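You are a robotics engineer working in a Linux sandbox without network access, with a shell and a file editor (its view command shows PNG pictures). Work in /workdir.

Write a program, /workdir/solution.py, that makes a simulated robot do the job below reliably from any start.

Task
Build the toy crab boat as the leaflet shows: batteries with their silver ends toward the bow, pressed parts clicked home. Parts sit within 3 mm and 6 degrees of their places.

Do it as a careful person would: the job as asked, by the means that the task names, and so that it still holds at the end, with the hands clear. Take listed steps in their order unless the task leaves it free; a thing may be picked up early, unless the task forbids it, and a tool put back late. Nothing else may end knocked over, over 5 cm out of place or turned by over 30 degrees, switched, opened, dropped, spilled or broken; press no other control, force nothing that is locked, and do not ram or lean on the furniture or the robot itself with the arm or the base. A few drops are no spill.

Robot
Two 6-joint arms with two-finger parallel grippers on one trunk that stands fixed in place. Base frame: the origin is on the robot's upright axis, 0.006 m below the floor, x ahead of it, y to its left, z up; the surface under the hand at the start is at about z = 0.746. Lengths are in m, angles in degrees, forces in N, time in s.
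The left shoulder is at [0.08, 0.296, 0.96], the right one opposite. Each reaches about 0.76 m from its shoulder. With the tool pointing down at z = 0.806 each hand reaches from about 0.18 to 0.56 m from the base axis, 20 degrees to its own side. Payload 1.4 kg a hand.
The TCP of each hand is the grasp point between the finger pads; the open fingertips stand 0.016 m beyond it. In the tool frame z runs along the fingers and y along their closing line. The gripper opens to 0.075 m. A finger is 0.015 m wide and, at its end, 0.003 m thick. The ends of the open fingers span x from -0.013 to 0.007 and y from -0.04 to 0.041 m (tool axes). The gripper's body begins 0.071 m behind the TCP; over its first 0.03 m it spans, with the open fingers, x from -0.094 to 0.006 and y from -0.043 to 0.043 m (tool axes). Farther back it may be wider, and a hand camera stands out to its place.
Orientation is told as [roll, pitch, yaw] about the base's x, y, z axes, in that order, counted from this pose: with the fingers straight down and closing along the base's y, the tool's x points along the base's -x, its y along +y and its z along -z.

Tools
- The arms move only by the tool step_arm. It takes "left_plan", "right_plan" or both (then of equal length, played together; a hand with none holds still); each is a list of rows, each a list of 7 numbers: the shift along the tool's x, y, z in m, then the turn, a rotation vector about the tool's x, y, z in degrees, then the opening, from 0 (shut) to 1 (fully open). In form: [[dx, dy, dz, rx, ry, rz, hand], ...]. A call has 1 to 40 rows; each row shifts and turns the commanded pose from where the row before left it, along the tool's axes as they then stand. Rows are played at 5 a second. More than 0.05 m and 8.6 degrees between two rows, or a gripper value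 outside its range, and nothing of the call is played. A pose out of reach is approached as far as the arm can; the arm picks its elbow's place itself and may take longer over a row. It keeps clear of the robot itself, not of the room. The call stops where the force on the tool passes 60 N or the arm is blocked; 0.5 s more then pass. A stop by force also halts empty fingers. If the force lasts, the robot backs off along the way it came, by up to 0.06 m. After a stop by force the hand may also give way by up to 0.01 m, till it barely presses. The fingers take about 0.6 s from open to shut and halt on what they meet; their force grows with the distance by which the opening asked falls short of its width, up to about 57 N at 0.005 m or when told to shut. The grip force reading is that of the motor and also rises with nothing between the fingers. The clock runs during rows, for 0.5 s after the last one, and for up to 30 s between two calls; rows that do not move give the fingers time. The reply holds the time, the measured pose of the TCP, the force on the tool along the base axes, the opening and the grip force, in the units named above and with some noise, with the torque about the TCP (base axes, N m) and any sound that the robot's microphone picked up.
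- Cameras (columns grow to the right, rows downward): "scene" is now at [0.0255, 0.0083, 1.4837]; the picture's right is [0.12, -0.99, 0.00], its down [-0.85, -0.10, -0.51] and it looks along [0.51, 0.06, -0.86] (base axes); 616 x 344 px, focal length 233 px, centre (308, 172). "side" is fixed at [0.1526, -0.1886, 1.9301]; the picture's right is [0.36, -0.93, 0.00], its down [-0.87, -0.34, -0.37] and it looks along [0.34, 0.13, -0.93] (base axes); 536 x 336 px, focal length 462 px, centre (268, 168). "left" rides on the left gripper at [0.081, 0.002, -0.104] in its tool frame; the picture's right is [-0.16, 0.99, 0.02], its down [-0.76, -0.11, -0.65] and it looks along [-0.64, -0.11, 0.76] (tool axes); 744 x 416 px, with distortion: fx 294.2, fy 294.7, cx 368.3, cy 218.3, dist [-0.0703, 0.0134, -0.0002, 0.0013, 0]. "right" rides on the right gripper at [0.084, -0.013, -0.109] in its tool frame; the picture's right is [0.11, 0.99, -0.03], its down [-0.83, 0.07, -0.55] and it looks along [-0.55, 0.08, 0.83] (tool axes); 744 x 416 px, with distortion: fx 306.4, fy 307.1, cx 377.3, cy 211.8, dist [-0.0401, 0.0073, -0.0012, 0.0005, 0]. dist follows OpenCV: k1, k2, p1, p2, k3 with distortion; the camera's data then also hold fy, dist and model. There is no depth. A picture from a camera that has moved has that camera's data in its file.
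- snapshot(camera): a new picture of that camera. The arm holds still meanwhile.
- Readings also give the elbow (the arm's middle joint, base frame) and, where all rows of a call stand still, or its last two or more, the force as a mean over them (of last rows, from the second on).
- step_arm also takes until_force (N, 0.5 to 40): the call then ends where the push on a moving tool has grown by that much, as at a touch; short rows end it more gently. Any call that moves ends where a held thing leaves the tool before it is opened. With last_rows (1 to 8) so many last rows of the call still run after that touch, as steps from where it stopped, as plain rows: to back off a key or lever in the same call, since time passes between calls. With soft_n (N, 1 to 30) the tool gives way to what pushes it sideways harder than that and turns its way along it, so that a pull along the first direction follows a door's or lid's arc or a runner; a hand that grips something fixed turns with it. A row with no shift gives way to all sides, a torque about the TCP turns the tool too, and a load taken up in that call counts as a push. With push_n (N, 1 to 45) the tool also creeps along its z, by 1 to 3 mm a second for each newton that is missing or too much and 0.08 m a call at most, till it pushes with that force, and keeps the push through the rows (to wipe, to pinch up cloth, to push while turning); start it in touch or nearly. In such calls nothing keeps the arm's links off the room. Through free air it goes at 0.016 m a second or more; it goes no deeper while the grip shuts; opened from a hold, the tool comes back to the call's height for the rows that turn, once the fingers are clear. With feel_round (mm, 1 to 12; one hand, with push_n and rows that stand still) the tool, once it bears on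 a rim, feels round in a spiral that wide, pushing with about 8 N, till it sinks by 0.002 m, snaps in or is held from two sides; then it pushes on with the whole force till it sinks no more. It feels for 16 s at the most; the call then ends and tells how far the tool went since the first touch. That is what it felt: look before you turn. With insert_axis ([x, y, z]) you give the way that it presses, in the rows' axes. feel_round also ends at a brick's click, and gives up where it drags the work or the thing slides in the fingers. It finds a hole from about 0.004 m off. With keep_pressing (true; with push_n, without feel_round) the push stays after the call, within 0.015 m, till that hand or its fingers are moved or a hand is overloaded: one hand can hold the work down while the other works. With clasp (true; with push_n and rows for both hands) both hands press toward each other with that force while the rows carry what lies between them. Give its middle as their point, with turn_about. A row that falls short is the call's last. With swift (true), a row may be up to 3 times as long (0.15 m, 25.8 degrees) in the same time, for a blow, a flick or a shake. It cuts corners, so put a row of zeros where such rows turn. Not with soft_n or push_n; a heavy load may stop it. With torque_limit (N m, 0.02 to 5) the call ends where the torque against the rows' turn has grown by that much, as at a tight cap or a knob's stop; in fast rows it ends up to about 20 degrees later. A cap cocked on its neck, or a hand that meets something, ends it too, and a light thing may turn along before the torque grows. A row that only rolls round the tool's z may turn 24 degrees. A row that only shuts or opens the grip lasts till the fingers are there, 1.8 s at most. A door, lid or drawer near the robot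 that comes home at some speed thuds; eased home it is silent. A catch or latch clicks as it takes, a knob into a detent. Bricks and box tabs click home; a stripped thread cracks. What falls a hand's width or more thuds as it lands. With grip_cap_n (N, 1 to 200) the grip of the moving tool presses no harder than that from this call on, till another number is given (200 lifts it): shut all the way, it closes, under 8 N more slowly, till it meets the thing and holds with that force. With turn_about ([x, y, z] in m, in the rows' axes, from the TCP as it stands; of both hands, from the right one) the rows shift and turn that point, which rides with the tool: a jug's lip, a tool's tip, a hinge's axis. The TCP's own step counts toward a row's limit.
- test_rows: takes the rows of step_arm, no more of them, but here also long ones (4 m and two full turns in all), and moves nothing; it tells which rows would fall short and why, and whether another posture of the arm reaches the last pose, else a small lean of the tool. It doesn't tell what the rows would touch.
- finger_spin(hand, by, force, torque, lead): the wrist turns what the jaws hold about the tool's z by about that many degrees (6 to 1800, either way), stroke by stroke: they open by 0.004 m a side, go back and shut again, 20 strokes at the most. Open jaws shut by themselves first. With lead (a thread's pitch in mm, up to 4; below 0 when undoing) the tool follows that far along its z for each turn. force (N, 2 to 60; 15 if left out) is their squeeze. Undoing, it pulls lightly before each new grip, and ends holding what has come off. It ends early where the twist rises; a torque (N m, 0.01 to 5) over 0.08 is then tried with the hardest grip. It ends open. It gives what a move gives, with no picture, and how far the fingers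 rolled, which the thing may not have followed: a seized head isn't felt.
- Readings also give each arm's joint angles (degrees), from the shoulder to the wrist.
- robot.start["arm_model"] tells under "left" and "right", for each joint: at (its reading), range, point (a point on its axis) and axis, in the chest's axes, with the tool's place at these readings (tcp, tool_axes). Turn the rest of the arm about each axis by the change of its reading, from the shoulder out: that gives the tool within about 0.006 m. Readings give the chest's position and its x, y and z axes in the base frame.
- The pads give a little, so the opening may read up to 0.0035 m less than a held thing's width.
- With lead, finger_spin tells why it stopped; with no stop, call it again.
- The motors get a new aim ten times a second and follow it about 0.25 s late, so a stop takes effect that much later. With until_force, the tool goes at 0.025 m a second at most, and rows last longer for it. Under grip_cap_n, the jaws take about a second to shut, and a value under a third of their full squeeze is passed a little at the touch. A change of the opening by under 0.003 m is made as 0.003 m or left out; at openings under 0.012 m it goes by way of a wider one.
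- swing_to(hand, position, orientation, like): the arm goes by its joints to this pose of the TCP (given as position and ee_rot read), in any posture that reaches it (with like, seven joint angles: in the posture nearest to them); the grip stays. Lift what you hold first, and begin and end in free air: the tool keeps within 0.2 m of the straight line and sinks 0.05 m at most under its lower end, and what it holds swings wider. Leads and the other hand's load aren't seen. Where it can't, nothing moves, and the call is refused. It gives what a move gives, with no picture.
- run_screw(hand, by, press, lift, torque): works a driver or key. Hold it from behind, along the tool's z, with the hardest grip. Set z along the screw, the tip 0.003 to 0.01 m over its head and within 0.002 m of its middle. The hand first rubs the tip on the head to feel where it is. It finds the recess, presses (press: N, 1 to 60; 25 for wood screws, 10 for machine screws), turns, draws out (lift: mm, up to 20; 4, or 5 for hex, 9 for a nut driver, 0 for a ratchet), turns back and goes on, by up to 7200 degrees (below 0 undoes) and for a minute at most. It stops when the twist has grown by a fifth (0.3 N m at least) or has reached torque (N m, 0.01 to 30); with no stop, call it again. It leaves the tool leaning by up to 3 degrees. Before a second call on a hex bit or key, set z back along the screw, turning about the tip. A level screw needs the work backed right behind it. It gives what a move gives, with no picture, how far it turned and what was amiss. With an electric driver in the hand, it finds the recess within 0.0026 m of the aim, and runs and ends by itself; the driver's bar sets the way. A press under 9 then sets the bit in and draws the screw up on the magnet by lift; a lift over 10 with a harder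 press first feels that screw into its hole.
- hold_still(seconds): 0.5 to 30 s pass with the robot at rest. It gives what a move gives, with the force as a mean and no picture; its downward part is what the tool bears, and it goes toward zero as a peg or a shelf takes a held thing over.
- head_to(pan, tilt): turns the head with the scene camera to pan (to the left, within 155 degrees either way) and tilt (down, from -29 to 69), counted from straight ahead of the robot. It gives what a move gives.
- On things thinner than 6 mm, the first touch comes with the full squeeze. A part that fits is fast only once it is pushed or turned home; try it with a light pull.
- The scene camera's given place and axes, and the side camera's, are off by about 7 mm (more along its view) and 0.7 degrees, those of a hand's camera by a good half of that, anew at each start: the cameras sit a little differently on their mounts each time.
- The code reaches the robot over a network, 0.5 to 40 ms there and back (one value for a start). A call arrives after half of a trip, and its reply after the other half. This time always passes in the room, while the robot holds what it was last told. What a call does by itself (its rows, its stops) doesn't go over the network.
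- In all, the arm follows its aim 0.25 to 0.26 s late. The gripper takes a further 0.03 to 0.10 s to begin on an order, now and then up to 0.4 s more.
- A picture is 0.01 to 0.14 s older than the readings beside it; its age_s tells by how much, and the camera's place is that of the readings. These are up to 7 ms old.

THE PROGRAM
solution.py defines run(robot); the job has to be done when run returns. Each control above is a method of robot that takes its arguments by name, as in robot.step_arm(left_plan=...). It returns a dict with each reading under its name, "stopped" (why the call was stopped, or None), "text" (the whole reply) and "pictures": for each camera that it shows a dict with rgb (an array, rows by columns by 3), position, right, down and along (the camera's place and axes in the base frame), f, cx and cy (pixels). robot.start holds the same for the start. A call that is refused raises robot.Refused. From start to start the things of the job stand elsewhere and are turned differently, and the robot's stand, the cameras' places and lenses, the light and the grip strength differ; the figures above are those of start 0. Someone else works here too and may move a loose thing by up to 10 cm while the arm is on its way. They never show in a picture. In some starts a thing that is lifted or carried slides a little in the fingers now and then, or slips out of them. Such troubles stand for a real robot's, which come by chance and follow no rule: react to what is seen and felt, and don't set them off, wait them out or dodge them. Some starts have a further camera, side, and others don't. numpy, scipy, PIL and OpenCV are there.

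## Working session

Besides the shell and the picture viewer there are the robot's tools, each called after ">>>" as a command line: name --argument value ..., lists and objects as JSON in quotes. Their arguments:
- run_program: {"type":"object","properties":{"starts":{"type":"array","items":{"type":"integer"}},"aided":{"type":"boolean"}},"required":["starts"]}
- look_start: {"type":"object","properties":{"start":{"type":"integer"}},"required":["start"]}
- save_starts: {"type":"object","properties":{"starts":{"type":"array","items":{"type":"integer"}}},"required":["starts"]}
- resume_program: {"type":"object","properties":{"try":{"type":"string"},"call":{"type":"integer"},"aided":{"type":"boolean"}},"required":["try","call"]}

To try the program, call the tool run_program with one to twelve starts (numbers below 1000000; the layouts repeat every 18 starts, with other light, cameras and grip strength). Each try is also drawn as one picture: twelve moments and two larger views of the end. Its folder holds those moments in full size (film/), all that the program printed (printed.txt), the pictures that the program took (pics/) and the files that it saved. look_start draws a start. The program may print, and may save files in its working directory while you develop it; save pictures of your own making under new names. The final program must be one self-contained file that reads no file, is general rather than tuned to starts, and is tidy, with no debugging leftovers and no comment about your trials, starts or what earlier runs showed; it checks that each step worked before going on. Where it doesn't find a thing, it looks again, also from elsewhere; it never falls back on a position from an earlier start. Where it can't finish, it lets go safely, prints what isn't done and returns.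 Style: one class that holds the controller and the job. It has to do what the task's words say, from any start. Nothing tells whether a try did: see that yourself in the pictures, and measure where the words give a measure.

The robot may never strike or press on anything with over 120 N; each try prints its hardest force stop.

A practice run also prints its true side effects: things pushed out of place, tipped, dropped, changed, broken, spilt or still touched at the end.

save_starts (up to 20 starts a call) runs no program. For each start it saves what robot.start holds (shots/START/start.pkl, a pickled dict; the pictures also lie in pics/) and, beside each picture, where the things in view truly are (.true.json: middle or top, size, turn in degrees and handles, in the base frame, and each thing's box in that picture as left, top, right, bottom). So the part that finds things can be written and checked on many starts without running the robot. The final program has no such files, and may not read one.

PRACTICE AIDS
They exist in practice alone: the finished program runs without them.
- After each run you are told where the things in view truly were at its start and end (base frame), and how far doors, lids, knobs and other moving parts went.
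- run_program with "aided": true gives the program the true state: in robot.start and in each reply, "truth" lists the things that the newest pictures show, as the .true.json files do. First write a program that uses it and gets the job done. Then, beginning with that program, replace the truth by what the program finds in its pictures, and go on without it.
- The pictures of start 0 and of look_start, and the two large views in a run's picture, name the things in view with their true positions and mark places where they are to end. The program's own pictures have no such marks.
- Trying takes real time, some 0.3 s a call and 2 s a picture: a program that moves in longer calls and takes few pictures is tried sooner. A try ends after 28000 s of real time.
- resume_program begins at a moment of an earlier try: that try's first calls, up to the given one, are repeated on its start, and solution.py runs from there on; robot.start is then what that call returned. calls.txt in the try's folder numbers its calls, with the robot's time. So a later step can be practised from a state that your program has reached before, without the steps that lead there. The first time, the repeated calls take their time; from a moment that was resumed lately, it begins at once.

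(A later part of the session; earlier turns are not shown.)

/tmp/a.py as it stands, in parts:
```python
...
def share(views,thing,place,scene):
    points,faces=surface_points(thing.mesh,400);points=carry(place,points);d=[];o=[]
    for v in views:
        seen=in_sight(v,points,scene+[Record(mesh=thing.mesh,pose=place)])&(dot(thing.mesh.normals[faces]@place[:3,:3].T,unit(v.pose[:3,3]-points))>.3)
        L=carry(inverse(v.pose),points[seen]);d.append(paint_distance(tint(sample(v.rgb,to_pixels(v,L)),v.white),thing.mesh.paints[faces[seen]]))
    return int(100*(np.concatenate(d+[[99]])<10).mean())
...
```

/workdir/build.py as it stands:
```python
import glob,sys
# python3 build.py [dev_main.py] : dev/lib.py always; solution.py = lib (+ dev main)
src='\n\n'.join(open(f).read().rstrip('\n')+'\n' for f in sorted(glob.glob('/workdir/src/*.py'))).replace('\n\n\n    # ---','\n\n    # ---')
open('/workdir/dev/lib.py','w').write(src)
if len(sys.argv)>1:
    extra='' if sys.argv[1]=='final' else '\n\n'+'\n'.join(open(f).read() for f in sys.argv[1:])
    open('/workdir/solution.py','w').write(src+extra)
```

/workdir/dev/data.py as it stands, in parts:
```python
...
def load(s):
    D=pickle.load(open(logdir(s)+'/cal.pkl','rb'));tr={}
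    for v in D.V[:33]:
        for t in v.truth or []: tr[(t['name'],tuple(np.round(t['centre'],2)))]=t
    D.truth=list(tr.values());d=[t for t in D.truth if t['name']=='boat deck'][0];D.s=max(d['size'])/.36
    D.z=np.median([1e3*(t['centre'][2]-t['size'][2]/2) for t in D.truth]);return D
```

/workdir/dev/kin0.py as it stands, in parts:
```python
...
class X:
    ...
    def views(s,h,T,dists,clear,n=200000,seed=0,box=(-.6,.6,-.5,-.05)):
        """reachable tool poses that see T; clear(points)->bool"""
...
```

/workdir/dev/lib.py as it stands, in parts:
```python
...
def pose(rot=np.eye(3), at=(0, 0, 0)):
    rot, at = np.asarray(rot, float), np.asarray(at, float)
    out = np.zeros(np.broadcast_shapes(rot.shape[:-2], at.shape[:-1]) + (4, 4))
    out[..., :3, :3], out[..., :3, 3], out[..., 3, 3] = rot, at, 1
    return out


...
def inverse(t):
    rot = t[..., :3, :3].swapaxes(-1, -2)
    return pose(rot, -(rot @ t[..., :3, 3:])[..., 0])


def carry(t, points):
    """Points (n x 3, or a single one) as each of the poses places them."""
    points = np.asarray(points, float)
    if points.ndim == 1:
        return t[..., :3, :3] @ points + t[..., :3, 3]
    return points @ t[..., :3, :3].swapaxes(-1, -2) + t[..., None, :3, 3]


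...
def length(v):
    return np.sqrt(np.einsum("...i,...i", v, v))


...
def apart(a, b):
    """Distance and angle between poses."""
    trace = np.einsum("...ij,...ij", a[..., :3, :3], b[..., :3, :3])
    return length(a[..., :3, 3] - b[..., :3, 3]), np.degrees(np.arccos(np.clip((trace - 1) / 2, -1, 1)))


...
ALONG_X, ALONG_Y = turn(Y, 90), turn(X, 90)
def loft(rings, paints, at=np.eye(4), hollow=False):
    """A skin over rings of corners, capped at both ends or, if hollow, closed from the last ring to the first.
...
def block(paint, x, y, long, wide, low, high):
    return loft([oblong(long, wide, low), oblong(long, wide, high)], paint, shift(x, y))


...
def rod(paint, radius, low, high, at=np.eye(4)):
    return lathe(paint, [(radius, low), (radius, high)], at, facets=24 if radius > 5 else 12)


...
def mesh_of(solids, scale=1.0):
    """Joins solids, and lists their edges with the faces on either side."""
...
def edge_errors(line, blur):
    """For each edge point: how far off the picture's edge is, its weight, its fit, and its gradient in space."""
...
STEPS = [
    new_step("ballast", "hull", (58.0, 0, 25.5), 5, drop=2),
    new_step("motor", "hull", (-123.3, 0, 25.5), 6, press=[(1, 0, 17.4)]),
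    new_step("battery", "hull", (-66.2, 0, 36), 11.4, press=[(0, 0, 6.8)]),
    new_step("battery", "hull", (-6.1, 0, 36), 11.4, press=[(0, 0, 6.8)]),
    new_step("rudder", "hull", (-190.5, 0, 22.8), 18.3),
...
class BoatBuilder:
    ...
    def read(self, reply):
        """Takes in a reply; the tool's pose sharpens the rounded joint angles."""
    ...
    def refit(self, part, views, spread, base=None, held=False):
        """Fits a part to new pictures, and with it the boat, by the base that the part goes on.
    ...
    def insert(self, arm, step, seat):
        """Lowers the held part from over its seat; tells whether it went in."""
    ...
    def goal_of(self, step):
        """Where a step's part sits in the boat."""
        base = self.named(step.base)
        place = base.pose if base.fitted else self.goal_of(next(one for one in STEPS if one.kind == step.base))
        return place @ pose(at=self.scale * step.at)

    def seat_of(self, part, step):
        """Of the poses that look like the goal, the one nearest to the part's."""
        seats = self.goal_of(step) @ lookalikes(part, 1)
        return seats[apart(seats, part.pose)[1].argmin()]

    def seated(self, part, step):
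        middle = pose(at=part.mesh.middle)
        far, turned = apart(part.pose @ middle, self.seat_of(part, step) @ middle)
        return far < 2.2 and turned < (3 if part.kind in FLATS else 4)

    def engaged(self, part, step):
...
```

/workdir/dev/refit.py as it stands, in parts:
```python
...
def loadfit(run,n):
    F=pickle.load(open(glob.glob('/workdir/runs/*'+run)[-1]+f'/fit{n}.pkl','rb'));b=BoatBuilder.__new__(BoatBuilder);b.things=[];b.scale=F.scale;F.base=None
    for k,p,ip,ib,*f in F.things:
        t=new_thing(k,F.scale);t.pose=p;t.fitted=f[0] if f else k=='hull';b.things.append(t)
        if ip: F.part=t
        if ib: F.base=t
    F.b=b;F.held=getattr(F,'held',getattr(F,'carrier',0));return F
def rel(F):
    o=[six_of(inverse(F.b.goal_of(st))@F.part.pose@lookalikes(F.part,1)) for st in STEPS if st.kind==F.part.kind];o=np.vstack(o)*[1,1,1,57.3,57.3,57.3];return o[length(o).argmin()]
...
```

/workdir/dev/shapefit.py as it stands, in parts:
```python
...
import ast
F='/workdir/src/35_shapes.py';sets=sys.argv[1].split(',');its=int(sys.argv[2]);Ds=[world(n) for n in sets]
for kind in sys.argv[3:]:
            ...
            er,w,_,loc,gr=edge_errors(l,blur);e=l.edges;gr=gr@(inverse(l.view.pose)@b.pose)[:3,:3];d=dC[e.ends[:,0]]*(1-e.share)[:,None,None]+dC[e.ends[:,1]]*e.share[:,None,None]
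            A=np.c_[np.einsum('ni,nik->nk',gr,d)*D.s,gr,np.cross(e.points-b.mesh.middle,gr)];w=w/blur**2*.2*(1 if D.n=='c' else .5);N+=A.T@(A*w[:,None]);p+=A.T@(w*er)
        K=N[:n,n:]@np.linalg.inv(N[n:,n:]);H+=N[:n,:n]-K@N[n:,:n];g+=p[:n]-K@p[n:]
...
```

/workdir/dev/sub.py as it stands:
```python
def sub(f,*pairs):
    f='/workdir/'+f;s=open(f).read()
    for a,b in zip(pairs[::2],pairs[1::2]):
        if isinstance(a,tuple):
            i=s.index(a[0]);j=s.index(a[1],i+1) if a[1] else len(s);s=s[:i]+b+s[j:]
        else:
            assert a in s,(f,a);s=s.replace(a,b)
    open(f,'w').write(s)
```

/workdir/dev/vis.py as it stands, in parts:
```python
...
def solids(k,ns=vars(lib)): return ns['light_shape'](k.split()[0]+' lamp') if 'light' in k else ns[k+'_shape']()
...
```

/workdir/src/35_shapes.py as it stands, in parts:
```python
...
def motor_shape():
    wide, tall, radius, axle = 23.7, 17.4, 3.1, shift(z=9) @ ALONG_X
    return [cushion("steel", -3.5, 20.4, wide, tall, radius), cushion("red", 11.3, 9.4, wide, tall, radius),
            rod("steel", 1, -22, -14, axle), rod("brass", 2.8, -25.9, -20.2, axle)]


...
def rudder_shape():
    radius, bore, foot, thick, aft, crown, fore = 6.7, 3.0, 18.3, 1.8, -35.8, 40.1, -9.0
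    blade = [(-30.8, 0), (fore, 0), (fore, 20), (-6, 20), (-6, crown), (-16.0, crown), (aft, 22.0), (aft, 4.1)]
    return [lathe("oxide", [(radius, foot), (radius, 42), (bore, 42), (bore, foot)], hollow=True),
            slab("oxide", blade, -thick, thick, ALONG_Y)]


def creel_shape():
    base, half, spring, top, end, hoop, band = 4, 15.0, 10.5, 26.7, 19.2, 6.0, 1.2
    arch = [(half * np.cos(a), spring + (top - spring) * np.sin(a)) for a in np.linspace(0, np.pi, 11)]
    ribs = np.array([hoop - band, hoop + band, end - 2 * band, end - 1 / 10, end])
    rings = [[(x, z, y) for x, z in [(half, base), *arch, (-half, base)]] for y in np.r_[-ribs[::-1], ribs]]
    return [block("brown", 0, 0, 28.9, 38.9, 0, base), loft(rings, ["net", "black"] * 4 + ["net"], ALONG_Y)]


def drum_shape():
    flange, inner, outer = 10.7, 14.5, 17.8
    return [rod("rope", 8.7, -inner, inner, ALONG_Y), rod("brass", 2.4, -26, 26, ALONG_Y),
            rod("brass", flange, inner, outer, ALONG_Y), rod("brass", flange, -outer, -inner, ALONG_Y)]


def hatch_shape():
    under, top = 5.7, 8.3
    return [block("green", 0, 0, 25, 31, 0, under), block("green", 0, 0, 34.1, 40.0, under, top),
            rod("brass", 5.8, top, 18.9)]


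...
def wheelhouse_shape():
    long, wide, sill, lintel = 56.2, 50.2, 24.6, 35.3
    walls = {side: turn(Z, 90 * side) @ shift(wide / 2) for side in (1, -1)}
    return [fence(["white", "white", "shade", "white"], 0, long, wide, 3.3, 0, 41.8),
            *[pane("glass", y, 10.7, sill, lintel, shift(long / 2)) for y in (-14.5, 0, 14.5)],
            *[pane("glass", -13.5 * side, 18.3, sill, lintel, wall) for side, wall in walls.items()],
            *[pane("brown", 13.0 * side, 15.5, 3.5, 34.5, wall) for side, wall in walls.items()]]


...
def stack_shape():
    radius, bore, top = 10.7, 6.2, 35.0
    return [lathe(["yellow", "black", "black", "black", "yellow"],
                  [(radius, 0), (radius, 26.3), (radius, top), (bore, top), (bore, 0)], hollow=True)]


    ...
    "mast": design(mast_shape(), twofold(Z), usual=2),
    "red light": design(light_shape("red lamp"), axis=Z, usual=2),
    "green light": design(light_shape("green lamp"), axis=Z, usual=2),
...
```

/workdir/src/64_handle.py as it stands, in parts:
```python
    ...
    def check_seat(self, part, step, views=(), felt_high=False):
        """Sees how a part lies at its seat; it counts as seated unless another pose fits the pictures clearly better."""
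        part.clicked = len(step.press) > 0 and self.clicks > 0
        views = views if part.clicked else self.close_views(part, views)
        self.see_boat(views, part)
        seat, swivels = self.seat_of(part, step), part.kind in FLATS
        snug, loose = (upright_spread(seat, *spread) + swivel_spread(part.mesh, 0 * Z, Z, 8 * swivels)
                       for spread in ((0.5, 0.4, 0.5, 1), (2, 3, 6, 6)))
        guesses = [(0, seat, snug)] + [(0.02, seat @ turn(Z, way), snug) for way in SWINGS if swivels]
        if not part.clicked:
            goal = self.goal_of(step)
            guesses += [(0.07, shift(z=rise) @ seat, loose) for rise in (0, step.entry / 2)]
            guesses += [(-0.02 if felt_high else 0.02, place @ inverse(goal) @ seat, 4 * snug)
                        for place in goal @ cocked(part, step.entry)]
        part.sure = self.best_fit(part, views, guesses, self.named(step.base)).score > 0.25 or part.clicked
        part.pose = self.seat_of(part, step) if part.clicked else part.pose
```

View /workdir/dev/v.png

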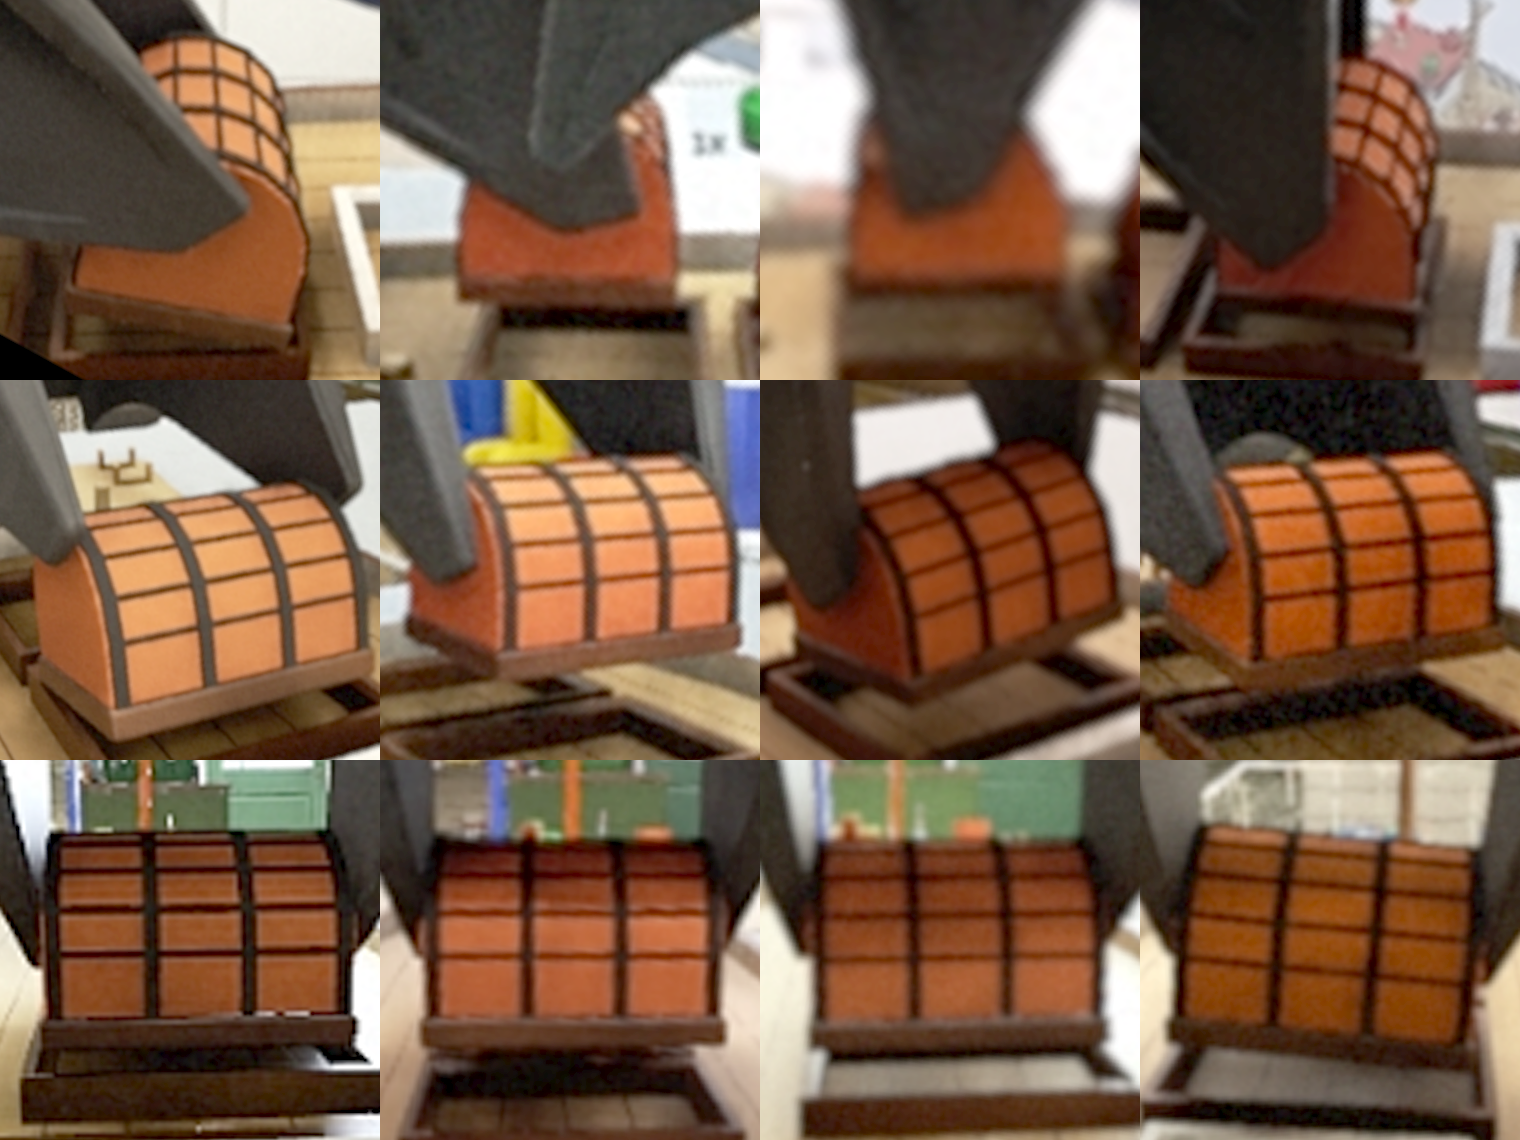

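```bash
cd /workdir/dev && python3 - <<'EOF'
import json,glob,numpy as np,collections
S=collections.defaultdict(list)
for d in glob.glob('/workdir/shots/*'):
    T={}
    for f in glob.glob(d+'/pics/*.true.json'):
        j=json.load(open(f));j=j['things'] if isinstance(j,dict) and 'things' in j else j
        for t in j: T[t['name']]=t
    if not S: print(list(T.values())[0])
    h=[t for n,t in T.items() if 'deck' in n]
    if not h: continue
    s=max(h[0]['size'])/0.36
    for n,t in T.items(): S[n.rstrip(' 12')].append(1000*np.array(t['size'])/s)
for n,v in S.items(): print(n,len(v),np.median(v,0).round(2),np.std(v,0).round(2))
EOF
cat > sf2.py <<'EOF'
# shape fit on the saved two-view fits: sf2.py its kind...
from refit import *
import ast,lib
FN='/workdir/src/35_shapes.py';its=int(sys.argv[1]);ALL=pickle.load(open('/workdir/dev/fits.pkl','rb'))
for kind in sys.argv[2:]:
  src=open(FN).read();fn=[n for n in ast.parse(src).body if getattr(n,'name','')==kind+'_shape']
  cs=[c for f in fn for c in ast.walk(f) if isinstance(c,ast.Constant) and type(c.value)==float];cs.sort(key=lambda c:(c.lineno,c.col_offset));x0=np.array([c.value for c in cs]);x=x0.copy();n=len(x)
  def build(x,k):
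    for c,a in zip(cs,x): c.value=float(a)
    ns=dict(vars(lib));exec(compile(ast.Module(fn,[]),'s','exec'),ns);return solids(k,ns)
  k0='red light' if kind=='light' else kind;co=lambda x:np.vstack([s[0] for s in build(x,k0)])
  L=[l for l in ALL if l[2].split()[-1]==kind and l[4] and l[5] and l[0]>'034'];FS=[];eyes=[]
  for run,m,*_ in L:
    F=pickle.load(open(f'/workdir/runs/{run}/fit{m}.pkl','rb'));e=F.views[1].pose[:3,3]
    if all(length(e-o)>10 for o in eyes): eyes.append(e);FS.append((run,m))
  FS=[loadfit(*FS[i]) for i in np.unique(np.linspace(0,len(FS)-1,26).astype(int))]
  for it in range(its):
    dC=np.stack([(co(x+1e-4*e)-co(x))*1e4 for e in np.eye(n)],-1);H=np.eye(n)/1.;g=-H@(x-x0)*.3;sc=[];blur=1.5 if it<its-3 else .8
    for F in FS:
        b=F.part;b.mesh=mesh_of(build(x,b.kind),F.scale);keep=[(o,o.pose) for o in F.views+F.b.things]
        f=F.b.refit(b,F.views,F.spread,F.base,F.held);sc.append(f.scores[0]);N=np.zeros((n+6,n+6));N[n:,n:]=np.linalg.inv(F.spread*5);p=np.zeros(n+6)
        for l in f.lines:
          if l.body is b and f.scores[0]>.35:
            er,w,_,loc,gr=edge_errors(l,blur);e=l.edges;gr=gr@(inverse(l.view.pose)@b.pose)[:3,:3];d=dC[e.ends[:,0]]*(1-e.share)[:,None,None]+dC[e.ends[:,1]]*e.share[:,None,None]
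            A=np.c_[np.einsum('ni,nik->nk',gr,d)*F.scale,gr,np.cross(e.points-b.mesh.middle,gr)];w=w/blur**2*.2;N+=A.T@(A*w[:,None]);p+=A.T@(w*er)
        K=N[:n,n:]@np.linalg.inv(N[n:,n:]);H+=N[:n,:n]-K@N[n:,:n];g+=p[:n]-K@p[n:]
        for o,q in keep: o.pose=q
    x=x+1.2*np.linalg.solve(H,g)
    if it==0: s0=np.mean(sc)
  print(kind,len(FS),'%.3f->%.3f'%(s0,np.mean(sc)),' '.join('%.4g>%.1f(%.2f)'%(a,b,s) for a,b,s in zip(x0,x,np.diag(np.linalg.inv(H))**.5)),flush=True)
EOF
(time timeout 250 python3 sf2.py 1 creel) 2>&1 | tail -5
```

```text
{'name': 'ballast bar', 'centre': [0.497, 0.19, 0.756], 'size': [0.058, 0.026, 0.017], 'yaw': 72.0, 'tilt': 0, 'foot_top_z': [0.747, 0.765], 'box': [200, 255, 239, 274]}
ballast bar 36 [54.05 24.06 15.85] [0.26 0.23 0.29]
toy creel 36 [30.16 40.   26.09] [0.27 0.3  0.2 ]
fish hatch 36 [33.85 40.   20.  ] [0.33 0.3  0.31]
winch drum 36 [22.14 51.98 22.14] [0.26 0.24 0.26]
wheelhouse 36 [55.96 50.05 42.09] [0.3  0.25 0.27]
smoke stack 36 [22.14 21.03 35.01] [0.26 0.3  0.35]
boat mast 36 [ 15.85  51.98 133.08] [0.29 0.24 0.31]
life ring 36 [35.03 35.03  9.93] [0.34 0.34 0.32]
boat rudder 36 [43.1  13.48 42.09] [0.27 0.28 0.27]
battery 36 [50.05 13.99 13.99] [0.25 0.31 0.31]
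boat motor 36 [42.09 24.06 17.91] [0.27 0.23 0.3 ]
boat deck 36 [360.   115.83  24.06] [0.   0.33 0.23]
cabin roof 36 [65.97 55.96 23.14] [0.32 0.3  0.24]
red side light 36 [13.62 12.77 16.81] [0.27 0.28 0.29]
creel 26 0.571->0.571 15>14.9(0.06) 10.5>11.0(0.39) 26.7>26.8(0.09) 19.2>19.1(0.03) 6>6.0(0.02) 1.2>1.0(0.02) 28.9>28.8(0.17) 38.9>39.1(0.15)

real	0m5.427s
user	0m5.130s
sys	0m0.284s
```

```bash
cd /workdir && cp -r src /tmp/src_bak5 && python3 - <<'EOF'
import re
s=open('src/35_shapes.py').read()
a=s.index('def creel_shape');b=s.index('def drum_shape')
s=s[:a]+'''def creel_shape():
    base, half, spring, top, end, inner, outer, band = 3.0, 14.2, 12.0, 26.2, 19.2, 5.9, 17.7, 1.0
    arch = [(half * np.cos(a), spring + (top - spring) * np.sin(a)) for a in np.linspace(0, np.pi, 9)]
    ribs = np.array([inner - band, inner + band, outer - band, end - 1 / 10, end])
    rings = [[(x, z, y) for x, z in [(half, base), *arch, (-half, base)]] for y in np.r_[-ribs[::-1], ribs]]
    return [block("brown", 0, 0, 30.0, 40.0, 0, base), loft(rings, ["net", "black"] * 4 + ["net"], ALONG_Y)]


'''+s[b:]
open('src/35_shapes.py','w').write(s)
EOF
cd dev && (time timeout 400 python3 sf2.py 7 creel) 2>&1 | tail -5
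```

```text
creel 26 0.586->0.628 3>3.3(0.09) 14.2>14.5(0.07) 12>11.9(0.36) 26.2>26.2(0.11) 19.2>19.1(0.04) 5.9>6.0(0.02) 17.7>18.0(0.04) 1>1.0(0.02) 30>29.6(0.20) 40>39.7(0.13)

real	0m32.983s
user	0m30.346s
sys	0m2.471s
```

```bash
cd /workdir && python3 - <<'EOF'
import sys;sys.path.insert(0,'dev')
from sub import sub
sub('src/35_shapes.py','3.0, 14.2, 12.0, 26.2, 19.2, 5.9, 17.7, 1.0','3.2, 14.5, 11.9, 26.2, 19.1, 6.0, 18.0, 1.0','30.0, 40.0, 0, base','29.7, 39.7, 0, base')
EOF
python3 build.py; cd dev; (timeout 500 python3 sf2.py 6 hatch motor battery rudder drum ring >/tmp/a.txt 2>&1 & timeout 500 python3 sf2.py 6 mast wheelhouse roof light stack ballast > /tmp/b.txt 2>&1; wait); cat /tmp/a.txt /tmp/b.txt | cut -c1-400
```

```text
hatch 11 0.434->0.454 5.7>5.5(0.14) 8.3>7.9(0.11) 34.1>33.8(0.14) 40>39.7(0.13) 5.8>5.5(0.09) 18.9>19.2(0.14)
motor 17 0.526->0.550 23.7>24.0(0.13) 17.4>17.8(0.20) 3.1>3.3(0.18) 3.5>3.0(0.23) 20.4>20.7(0.22) 11.3>11.8(0.24) 9.4>9.2(0.23) 2.8>2.4(0.11) 25.9>26.0(0.32) 20.2>19.9(0.31)
battery 23 0.554->0.564 6.8>6.9(0.03) 24.2>24.1(0.09) 9.3>9.3(0.13)
rudder 19 0.573->0.592 6.7>6.7(0.03) 3>3.3(0.04) 18.3>18.3(0.13) 1.8>1.8(0.07) 35.8>36.1(0.14) 40.1>39.7(0.18) 9>9.4(0.15) 30.8>31.0(0.50) 16>16.2(0.69) 22>22.0(0.37) 4.1>4.1(0.36)
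drum 9 0.488->0.527 10.7>11.0(0.04) 14.5>14.6(0.10) 17.8>17.8(0.09) 8.7>9.0(0.09) 2.4>2.0(0.09)
ring 10 0.592->0.594 12.5>12.6(0.04) 5.1>5.0(0.08) 5>5.1(0.04)
mast 11 0.566->0.567 7.9>8.0(0.05) 14.9>14.8(0.13) 3.7>3.7(0.05) 2.7>2.8(0.09) 1.8>2.0(0.08) 97.4>97.4(0.15) 4.2>4.3(0.33) 4.1>3.9(0.32)
wheelhouse 9 0.589->0.663 56.2>56.3(0.09) 50.2>50.2(0.08) 24.6>24.4(0.11) 35.3>37.1(0.11) 3.3>3.4(0.05) 41.8>42.0(0.08) 10.7>11.4(0.15) 14.5>14.5(0.12) 14.5>14.4(0.15) 13.5>13.4(0.10) 18.3>18.7(0.18) 13>13.1(0.08) 15.5>15.8(0.11) 3.5>3.4(0.15) 34.5>37.1(0.14)
roof 13 0.481->0.486 6.5>5.8(0.11) 10.2>9.8(0.10) 65.5>65.5(0.11) 55.5>55.4(0.09) 5.7>5.0(0.09) 22.2>22.5(0.15) 16.1>15.9(0.15) 20.1>20.0(0.09) 2.1>2.2(0.06) 18.5>17.9(0.18) 18>18.0(0.11) 18>18.3(0.13)
light 16 0.435->0.433 6.6>6.4(0.10) 6.3>6.4(0.11) 3.9>3.9(0.15) 13.6>13.7(0.44) 2.8>2.8(0.46) 16.5>16.6(0.22)
stack 8 0.596->0.634 10.7>10.8(0.06) 6.2>6.4(0.09) 35>34.5(0.12) 26.3>25.5(0.14)
ballast 12 0.493->0.491 53.6>53.7(0.18) 23.6>23.6(0.11) 15.3>15.1(0.12)
```

```bash
cd /workdir && python3 - <<'EOF'
import sys;sys.path.insert(0,'dev')
from sub import sub
sub('src/35_shapes.py','56.2, 50.2, 24.6, 35.3','56.2, 50.2, 24.4, 37.1',
 '3.3, 0, 41.8)','3.3, 0, 42.0)','y, 10.7, sill','y, 11.4, sill','-13.5 * side, 18.3','-13.5 * side, 18.7','15.5, 3.5, 34.5, wall','15.8, 3.5, lintel, wall',
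 '10.7, 14.5, 17.8','11.0, 14.6, 17.8','rod("rope", 8.7,','rod("rope", 9.0,','rod("brass", 2.4, -26, 26','rod("brass", 2.1, -26, 26',
 '10.7, 6.2, 35.0','10.8, 6.4, 34.8','(radius, 26.3)','(radius, 25.7)',
 '23.7, 17.4, 3.1','24.0, 17.8, 3.3','-3.5, 20.4, wide','-3.4, 20.7, wide','11.3, 9.4, wide','11.4, 9.2, wide','2.8, -25.9, -20.2','2.5, -26.2, -20.2',
 '5.7, 8.3','5.6, 8.1','34.1, 40.0, under','33.9, 39.8, under','5.8, top, 18.9','5.6, top, 19.3',
 '6.7, 3.0, 18.3, 1.8, -35.8, 40.1, -9.0','6.7, 3.2, 18.3, 1.8, -36.0, 39.8, -9.3')
sub('src/64_handle.py','''        part.pose = self.seat_of(part, step) if part.clicked else part.pose
''','''        middle = pose(at=part.mesh.middle)
        if part.clicked or part.kind == "creel" and apart(part.pose @ middle, self.seat_of(part, step) @ middle)[0] < 1.3:
            part.pose = self.seat_of(part, step)
''')
EOF
python3 build.py; cd dev; cat > t21.py <<'EOF'
from refit import *
B=BoatBuilder;B.close_views=lambda s,p,v:v
f=B.refit;S=[]
def g(s,p,*a,**k): r=f(s,p,*a,**k);S.append((int(100*r.scores[0]),carry(inverse(s.seat_of(p,ST))@p.pose,p.mesh.middle)-p.mesh.middle));return r
B.refit=g;B.see_boat=lambda *a:None
for run,n,k,nv,h,bs in pickle.load(open('fits.pkl','rb')):
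    if k=='creel' and nv==2 and not h and bs:
        F=loadfit(run,n);b=F.b;b.clicks=0;S.clear();p=F.part
        ST=min((s for s in STEPS if s.kind==p.kind),key=lambda s:apart(b.goal_of(s),p.pose)[0])
        b.check_seat(p,ST,F.views,True);print(run,n,b.seated(p,ST),rel(F).round(1),' '.join('%d/%.1f'%(s,m[2]) for s,m in S),flush=True)
EOF
timeout 560 python3 t21.py
```

```text
033_start14 632 True [0. 0. 0. 0. 0. 0.] 65/0.3 65/0.4 65/0.3 62/0.5 61/0.3 58/0.5 57/0.4
033_start14 785 False [  0.9  -0.2   0.1   0.  -10.1   0.3] 64/-0.1 64/-0.1 65/-0.0 64/-0.1 59/0.2 59/-0.1 58/-0.4
033_start16 792 True [0. 0. 0. 0. 0. 0.] 81/0.2 81/0.2 81/0.3 72/0.8 78/0.3 77/0.4 65/0.7
033_start16 843 True [ 0.  0.  0.  0. -0. -0.] 77/0.0 74/-0.1 76/-0.0 71/1.1 72/0.1 62/0.8 68/0.7
033_start2 335 True [0. 0. 0. 0. 0. 0.] 70/0.3 69/0.3 70/0.3 68/0.2 70/0.3 58/0.5 60/0.4
033_start2 383 True [ 0.  0.  0. -0.  0. -0.] 66/0.7 66/-0.3 65/-0.1 66/0.9 69/1.0 57/0.9 55/1.0
034_start18 1301 True [ 0.  0.  0.  0. -0. -0.] 59/-0.5 58/-0.5 58/-0.5 59/-0.2 59/-0.0 50/0.1 49/-0.1
034_start18 803 True [ 0.  0.  0.  0.  0. -0.] 67/0.3 67/0.3 67/0.3 64/0.4 62/0.4 54/0.4 51/0.6
034_start20 535 True [0. 0. 0. 0. 0. 0.] 70/0.3 69/0.3 68/0.4 64/0.4 68/0.3 64/0.6 63/0.3
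034_start20 606 True [0. 0. 0. 0. 0. 0.] 67/-0.6 69/-0.4 69/-0.2 69/0.3 73/0.1 60/-0.2 59/-0.0
034_start34 1795 True [0. 0. 0. 0. 0. 0.] 68/0.1 70/0.3 71/0.3 72/0.2 70/0.3 63/0.2 62/0.8
034_start34 1882 True [0. 0. 0. 0. 0. 0.] 75/-0.4 75/-0.4 77/-0.2 71/0.7 73/0.7 67/0.4 64/0.2
040_start27 786 True [0. 0. 0. 0. 0. 0.] 67/0.2 66/0.1 72/0.2 63/0.0 67/0.3 59/0.1 60/0.4
040_start27 826 False [  3.   -0.1   3.4   0.1 -11.3  -0.6] 64/1.8 65/3.3 64/3.3 69/3.2 63/3.2 60/2.9 54/2.5
040_start29 407 True [ 0.  0.  0. -0.  0. -0.] 53/-0.1 49/1.1 49/1.2 48/1.7 45/1.5 38/1.2 45/1.7
040_start29 615 True [0. 0. 0. 0. 0. 0.] 66/0.0 65/0.6 65/0.6 64/1.0 64/0.9 62/0.4 48/2.1
041_start28 1025 True [ 0.  0.  0.  0. -0. -0.] 66/0.2 68/0.2 68/0.2 68/0.2 68/0.2 62/0.3 58/0.1
041_start28 1258 True [ 0.  0.  0.  0.  0. -0.] 67/-0.5 69/0.7 67/0.7 66/0.8 65/1.0 46/1.2 56/0.8
041_start28 1327 True [ 0.  0.  0.  0.  0. -0.] 66/-0.1 65/0.0 66/0.4 62/0.5 61/0.1 57/0.3 55/0.6
041_start28 773 False [  2.3  -0.2   4.4  -0.5 -10.7   2.9] 48/2.8 56/4.2 55/4.2 55/4.1 53/3.8 48/4.1 45/3.4
041_start41 796 True [0. 0. 0. 0. 0. 0.] 77/0.6 75/0.3 80/0.7 74/0.7 78/0.8 66/0.9 74/0.6
041_start41 873 False [-0.4 -0.1  0.1 -0.2  7.9  0.2] 73/-0.2 73/-0.1 74/0.4 73/1.0 74/-0.1 66/1.1 66/1.1
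041_start53 1044 True [0. 0. 0. 0. 0. 0.] 50/0.3 50/0.4 51/0.3 50/0.5 48/0.3 40/1.1 44/0.6
041_start53 998 True [0. 0. 0. 0. 0. 0.] 54/0.4 55/0.4 57/0.2 53/0.2 53/0.4 47/0.7 45/0.3
043_start49 1060 True [0. 0. 0. 0. 0. 0.] 63/0.2 64/0.2 64/0.3 65/0.4 58/0.5 56/-0.1 46/1.0
043_start49 1162 True [ 0.  0.  0. -0. -0. -0.] 65/0.2 63/0.3 64/0.6 63/1.5 60/1.9 57/1.0 56/1.3
043_start71 1066 True [ 0.  0.  0.  0.  0. -0.] 72/0.4 73/0.5 72/0.7 72/0.5 69/0.6 68/0.7 64/0.5
043_start71 602 True [0. 0. 0. 0. 0. 0.] 73/0.1 70/0.5 75/0.4 73/0.4 65/0.5 64/0.4 67/0.5
043_start71 827 True [0. 0. 0. 0. 0. 0.] 59/0.3 62/0.3 62/0.4 54/0.4 65/0.3 54/0.7 48/3.5
043_start71 928 True [0. 0. 0. 0. 0. 0.] 75/0.3 78/0.2 79/0.2 70/-0.5 79/0.2 65/0.5 70/0.3
043_start71 971 True [0. 0. 0. 0. 0. 0.] 74/0.3 75/0.3 76/0.3 69/0.5 73/0.3 63/0.7 67/-0.0
```

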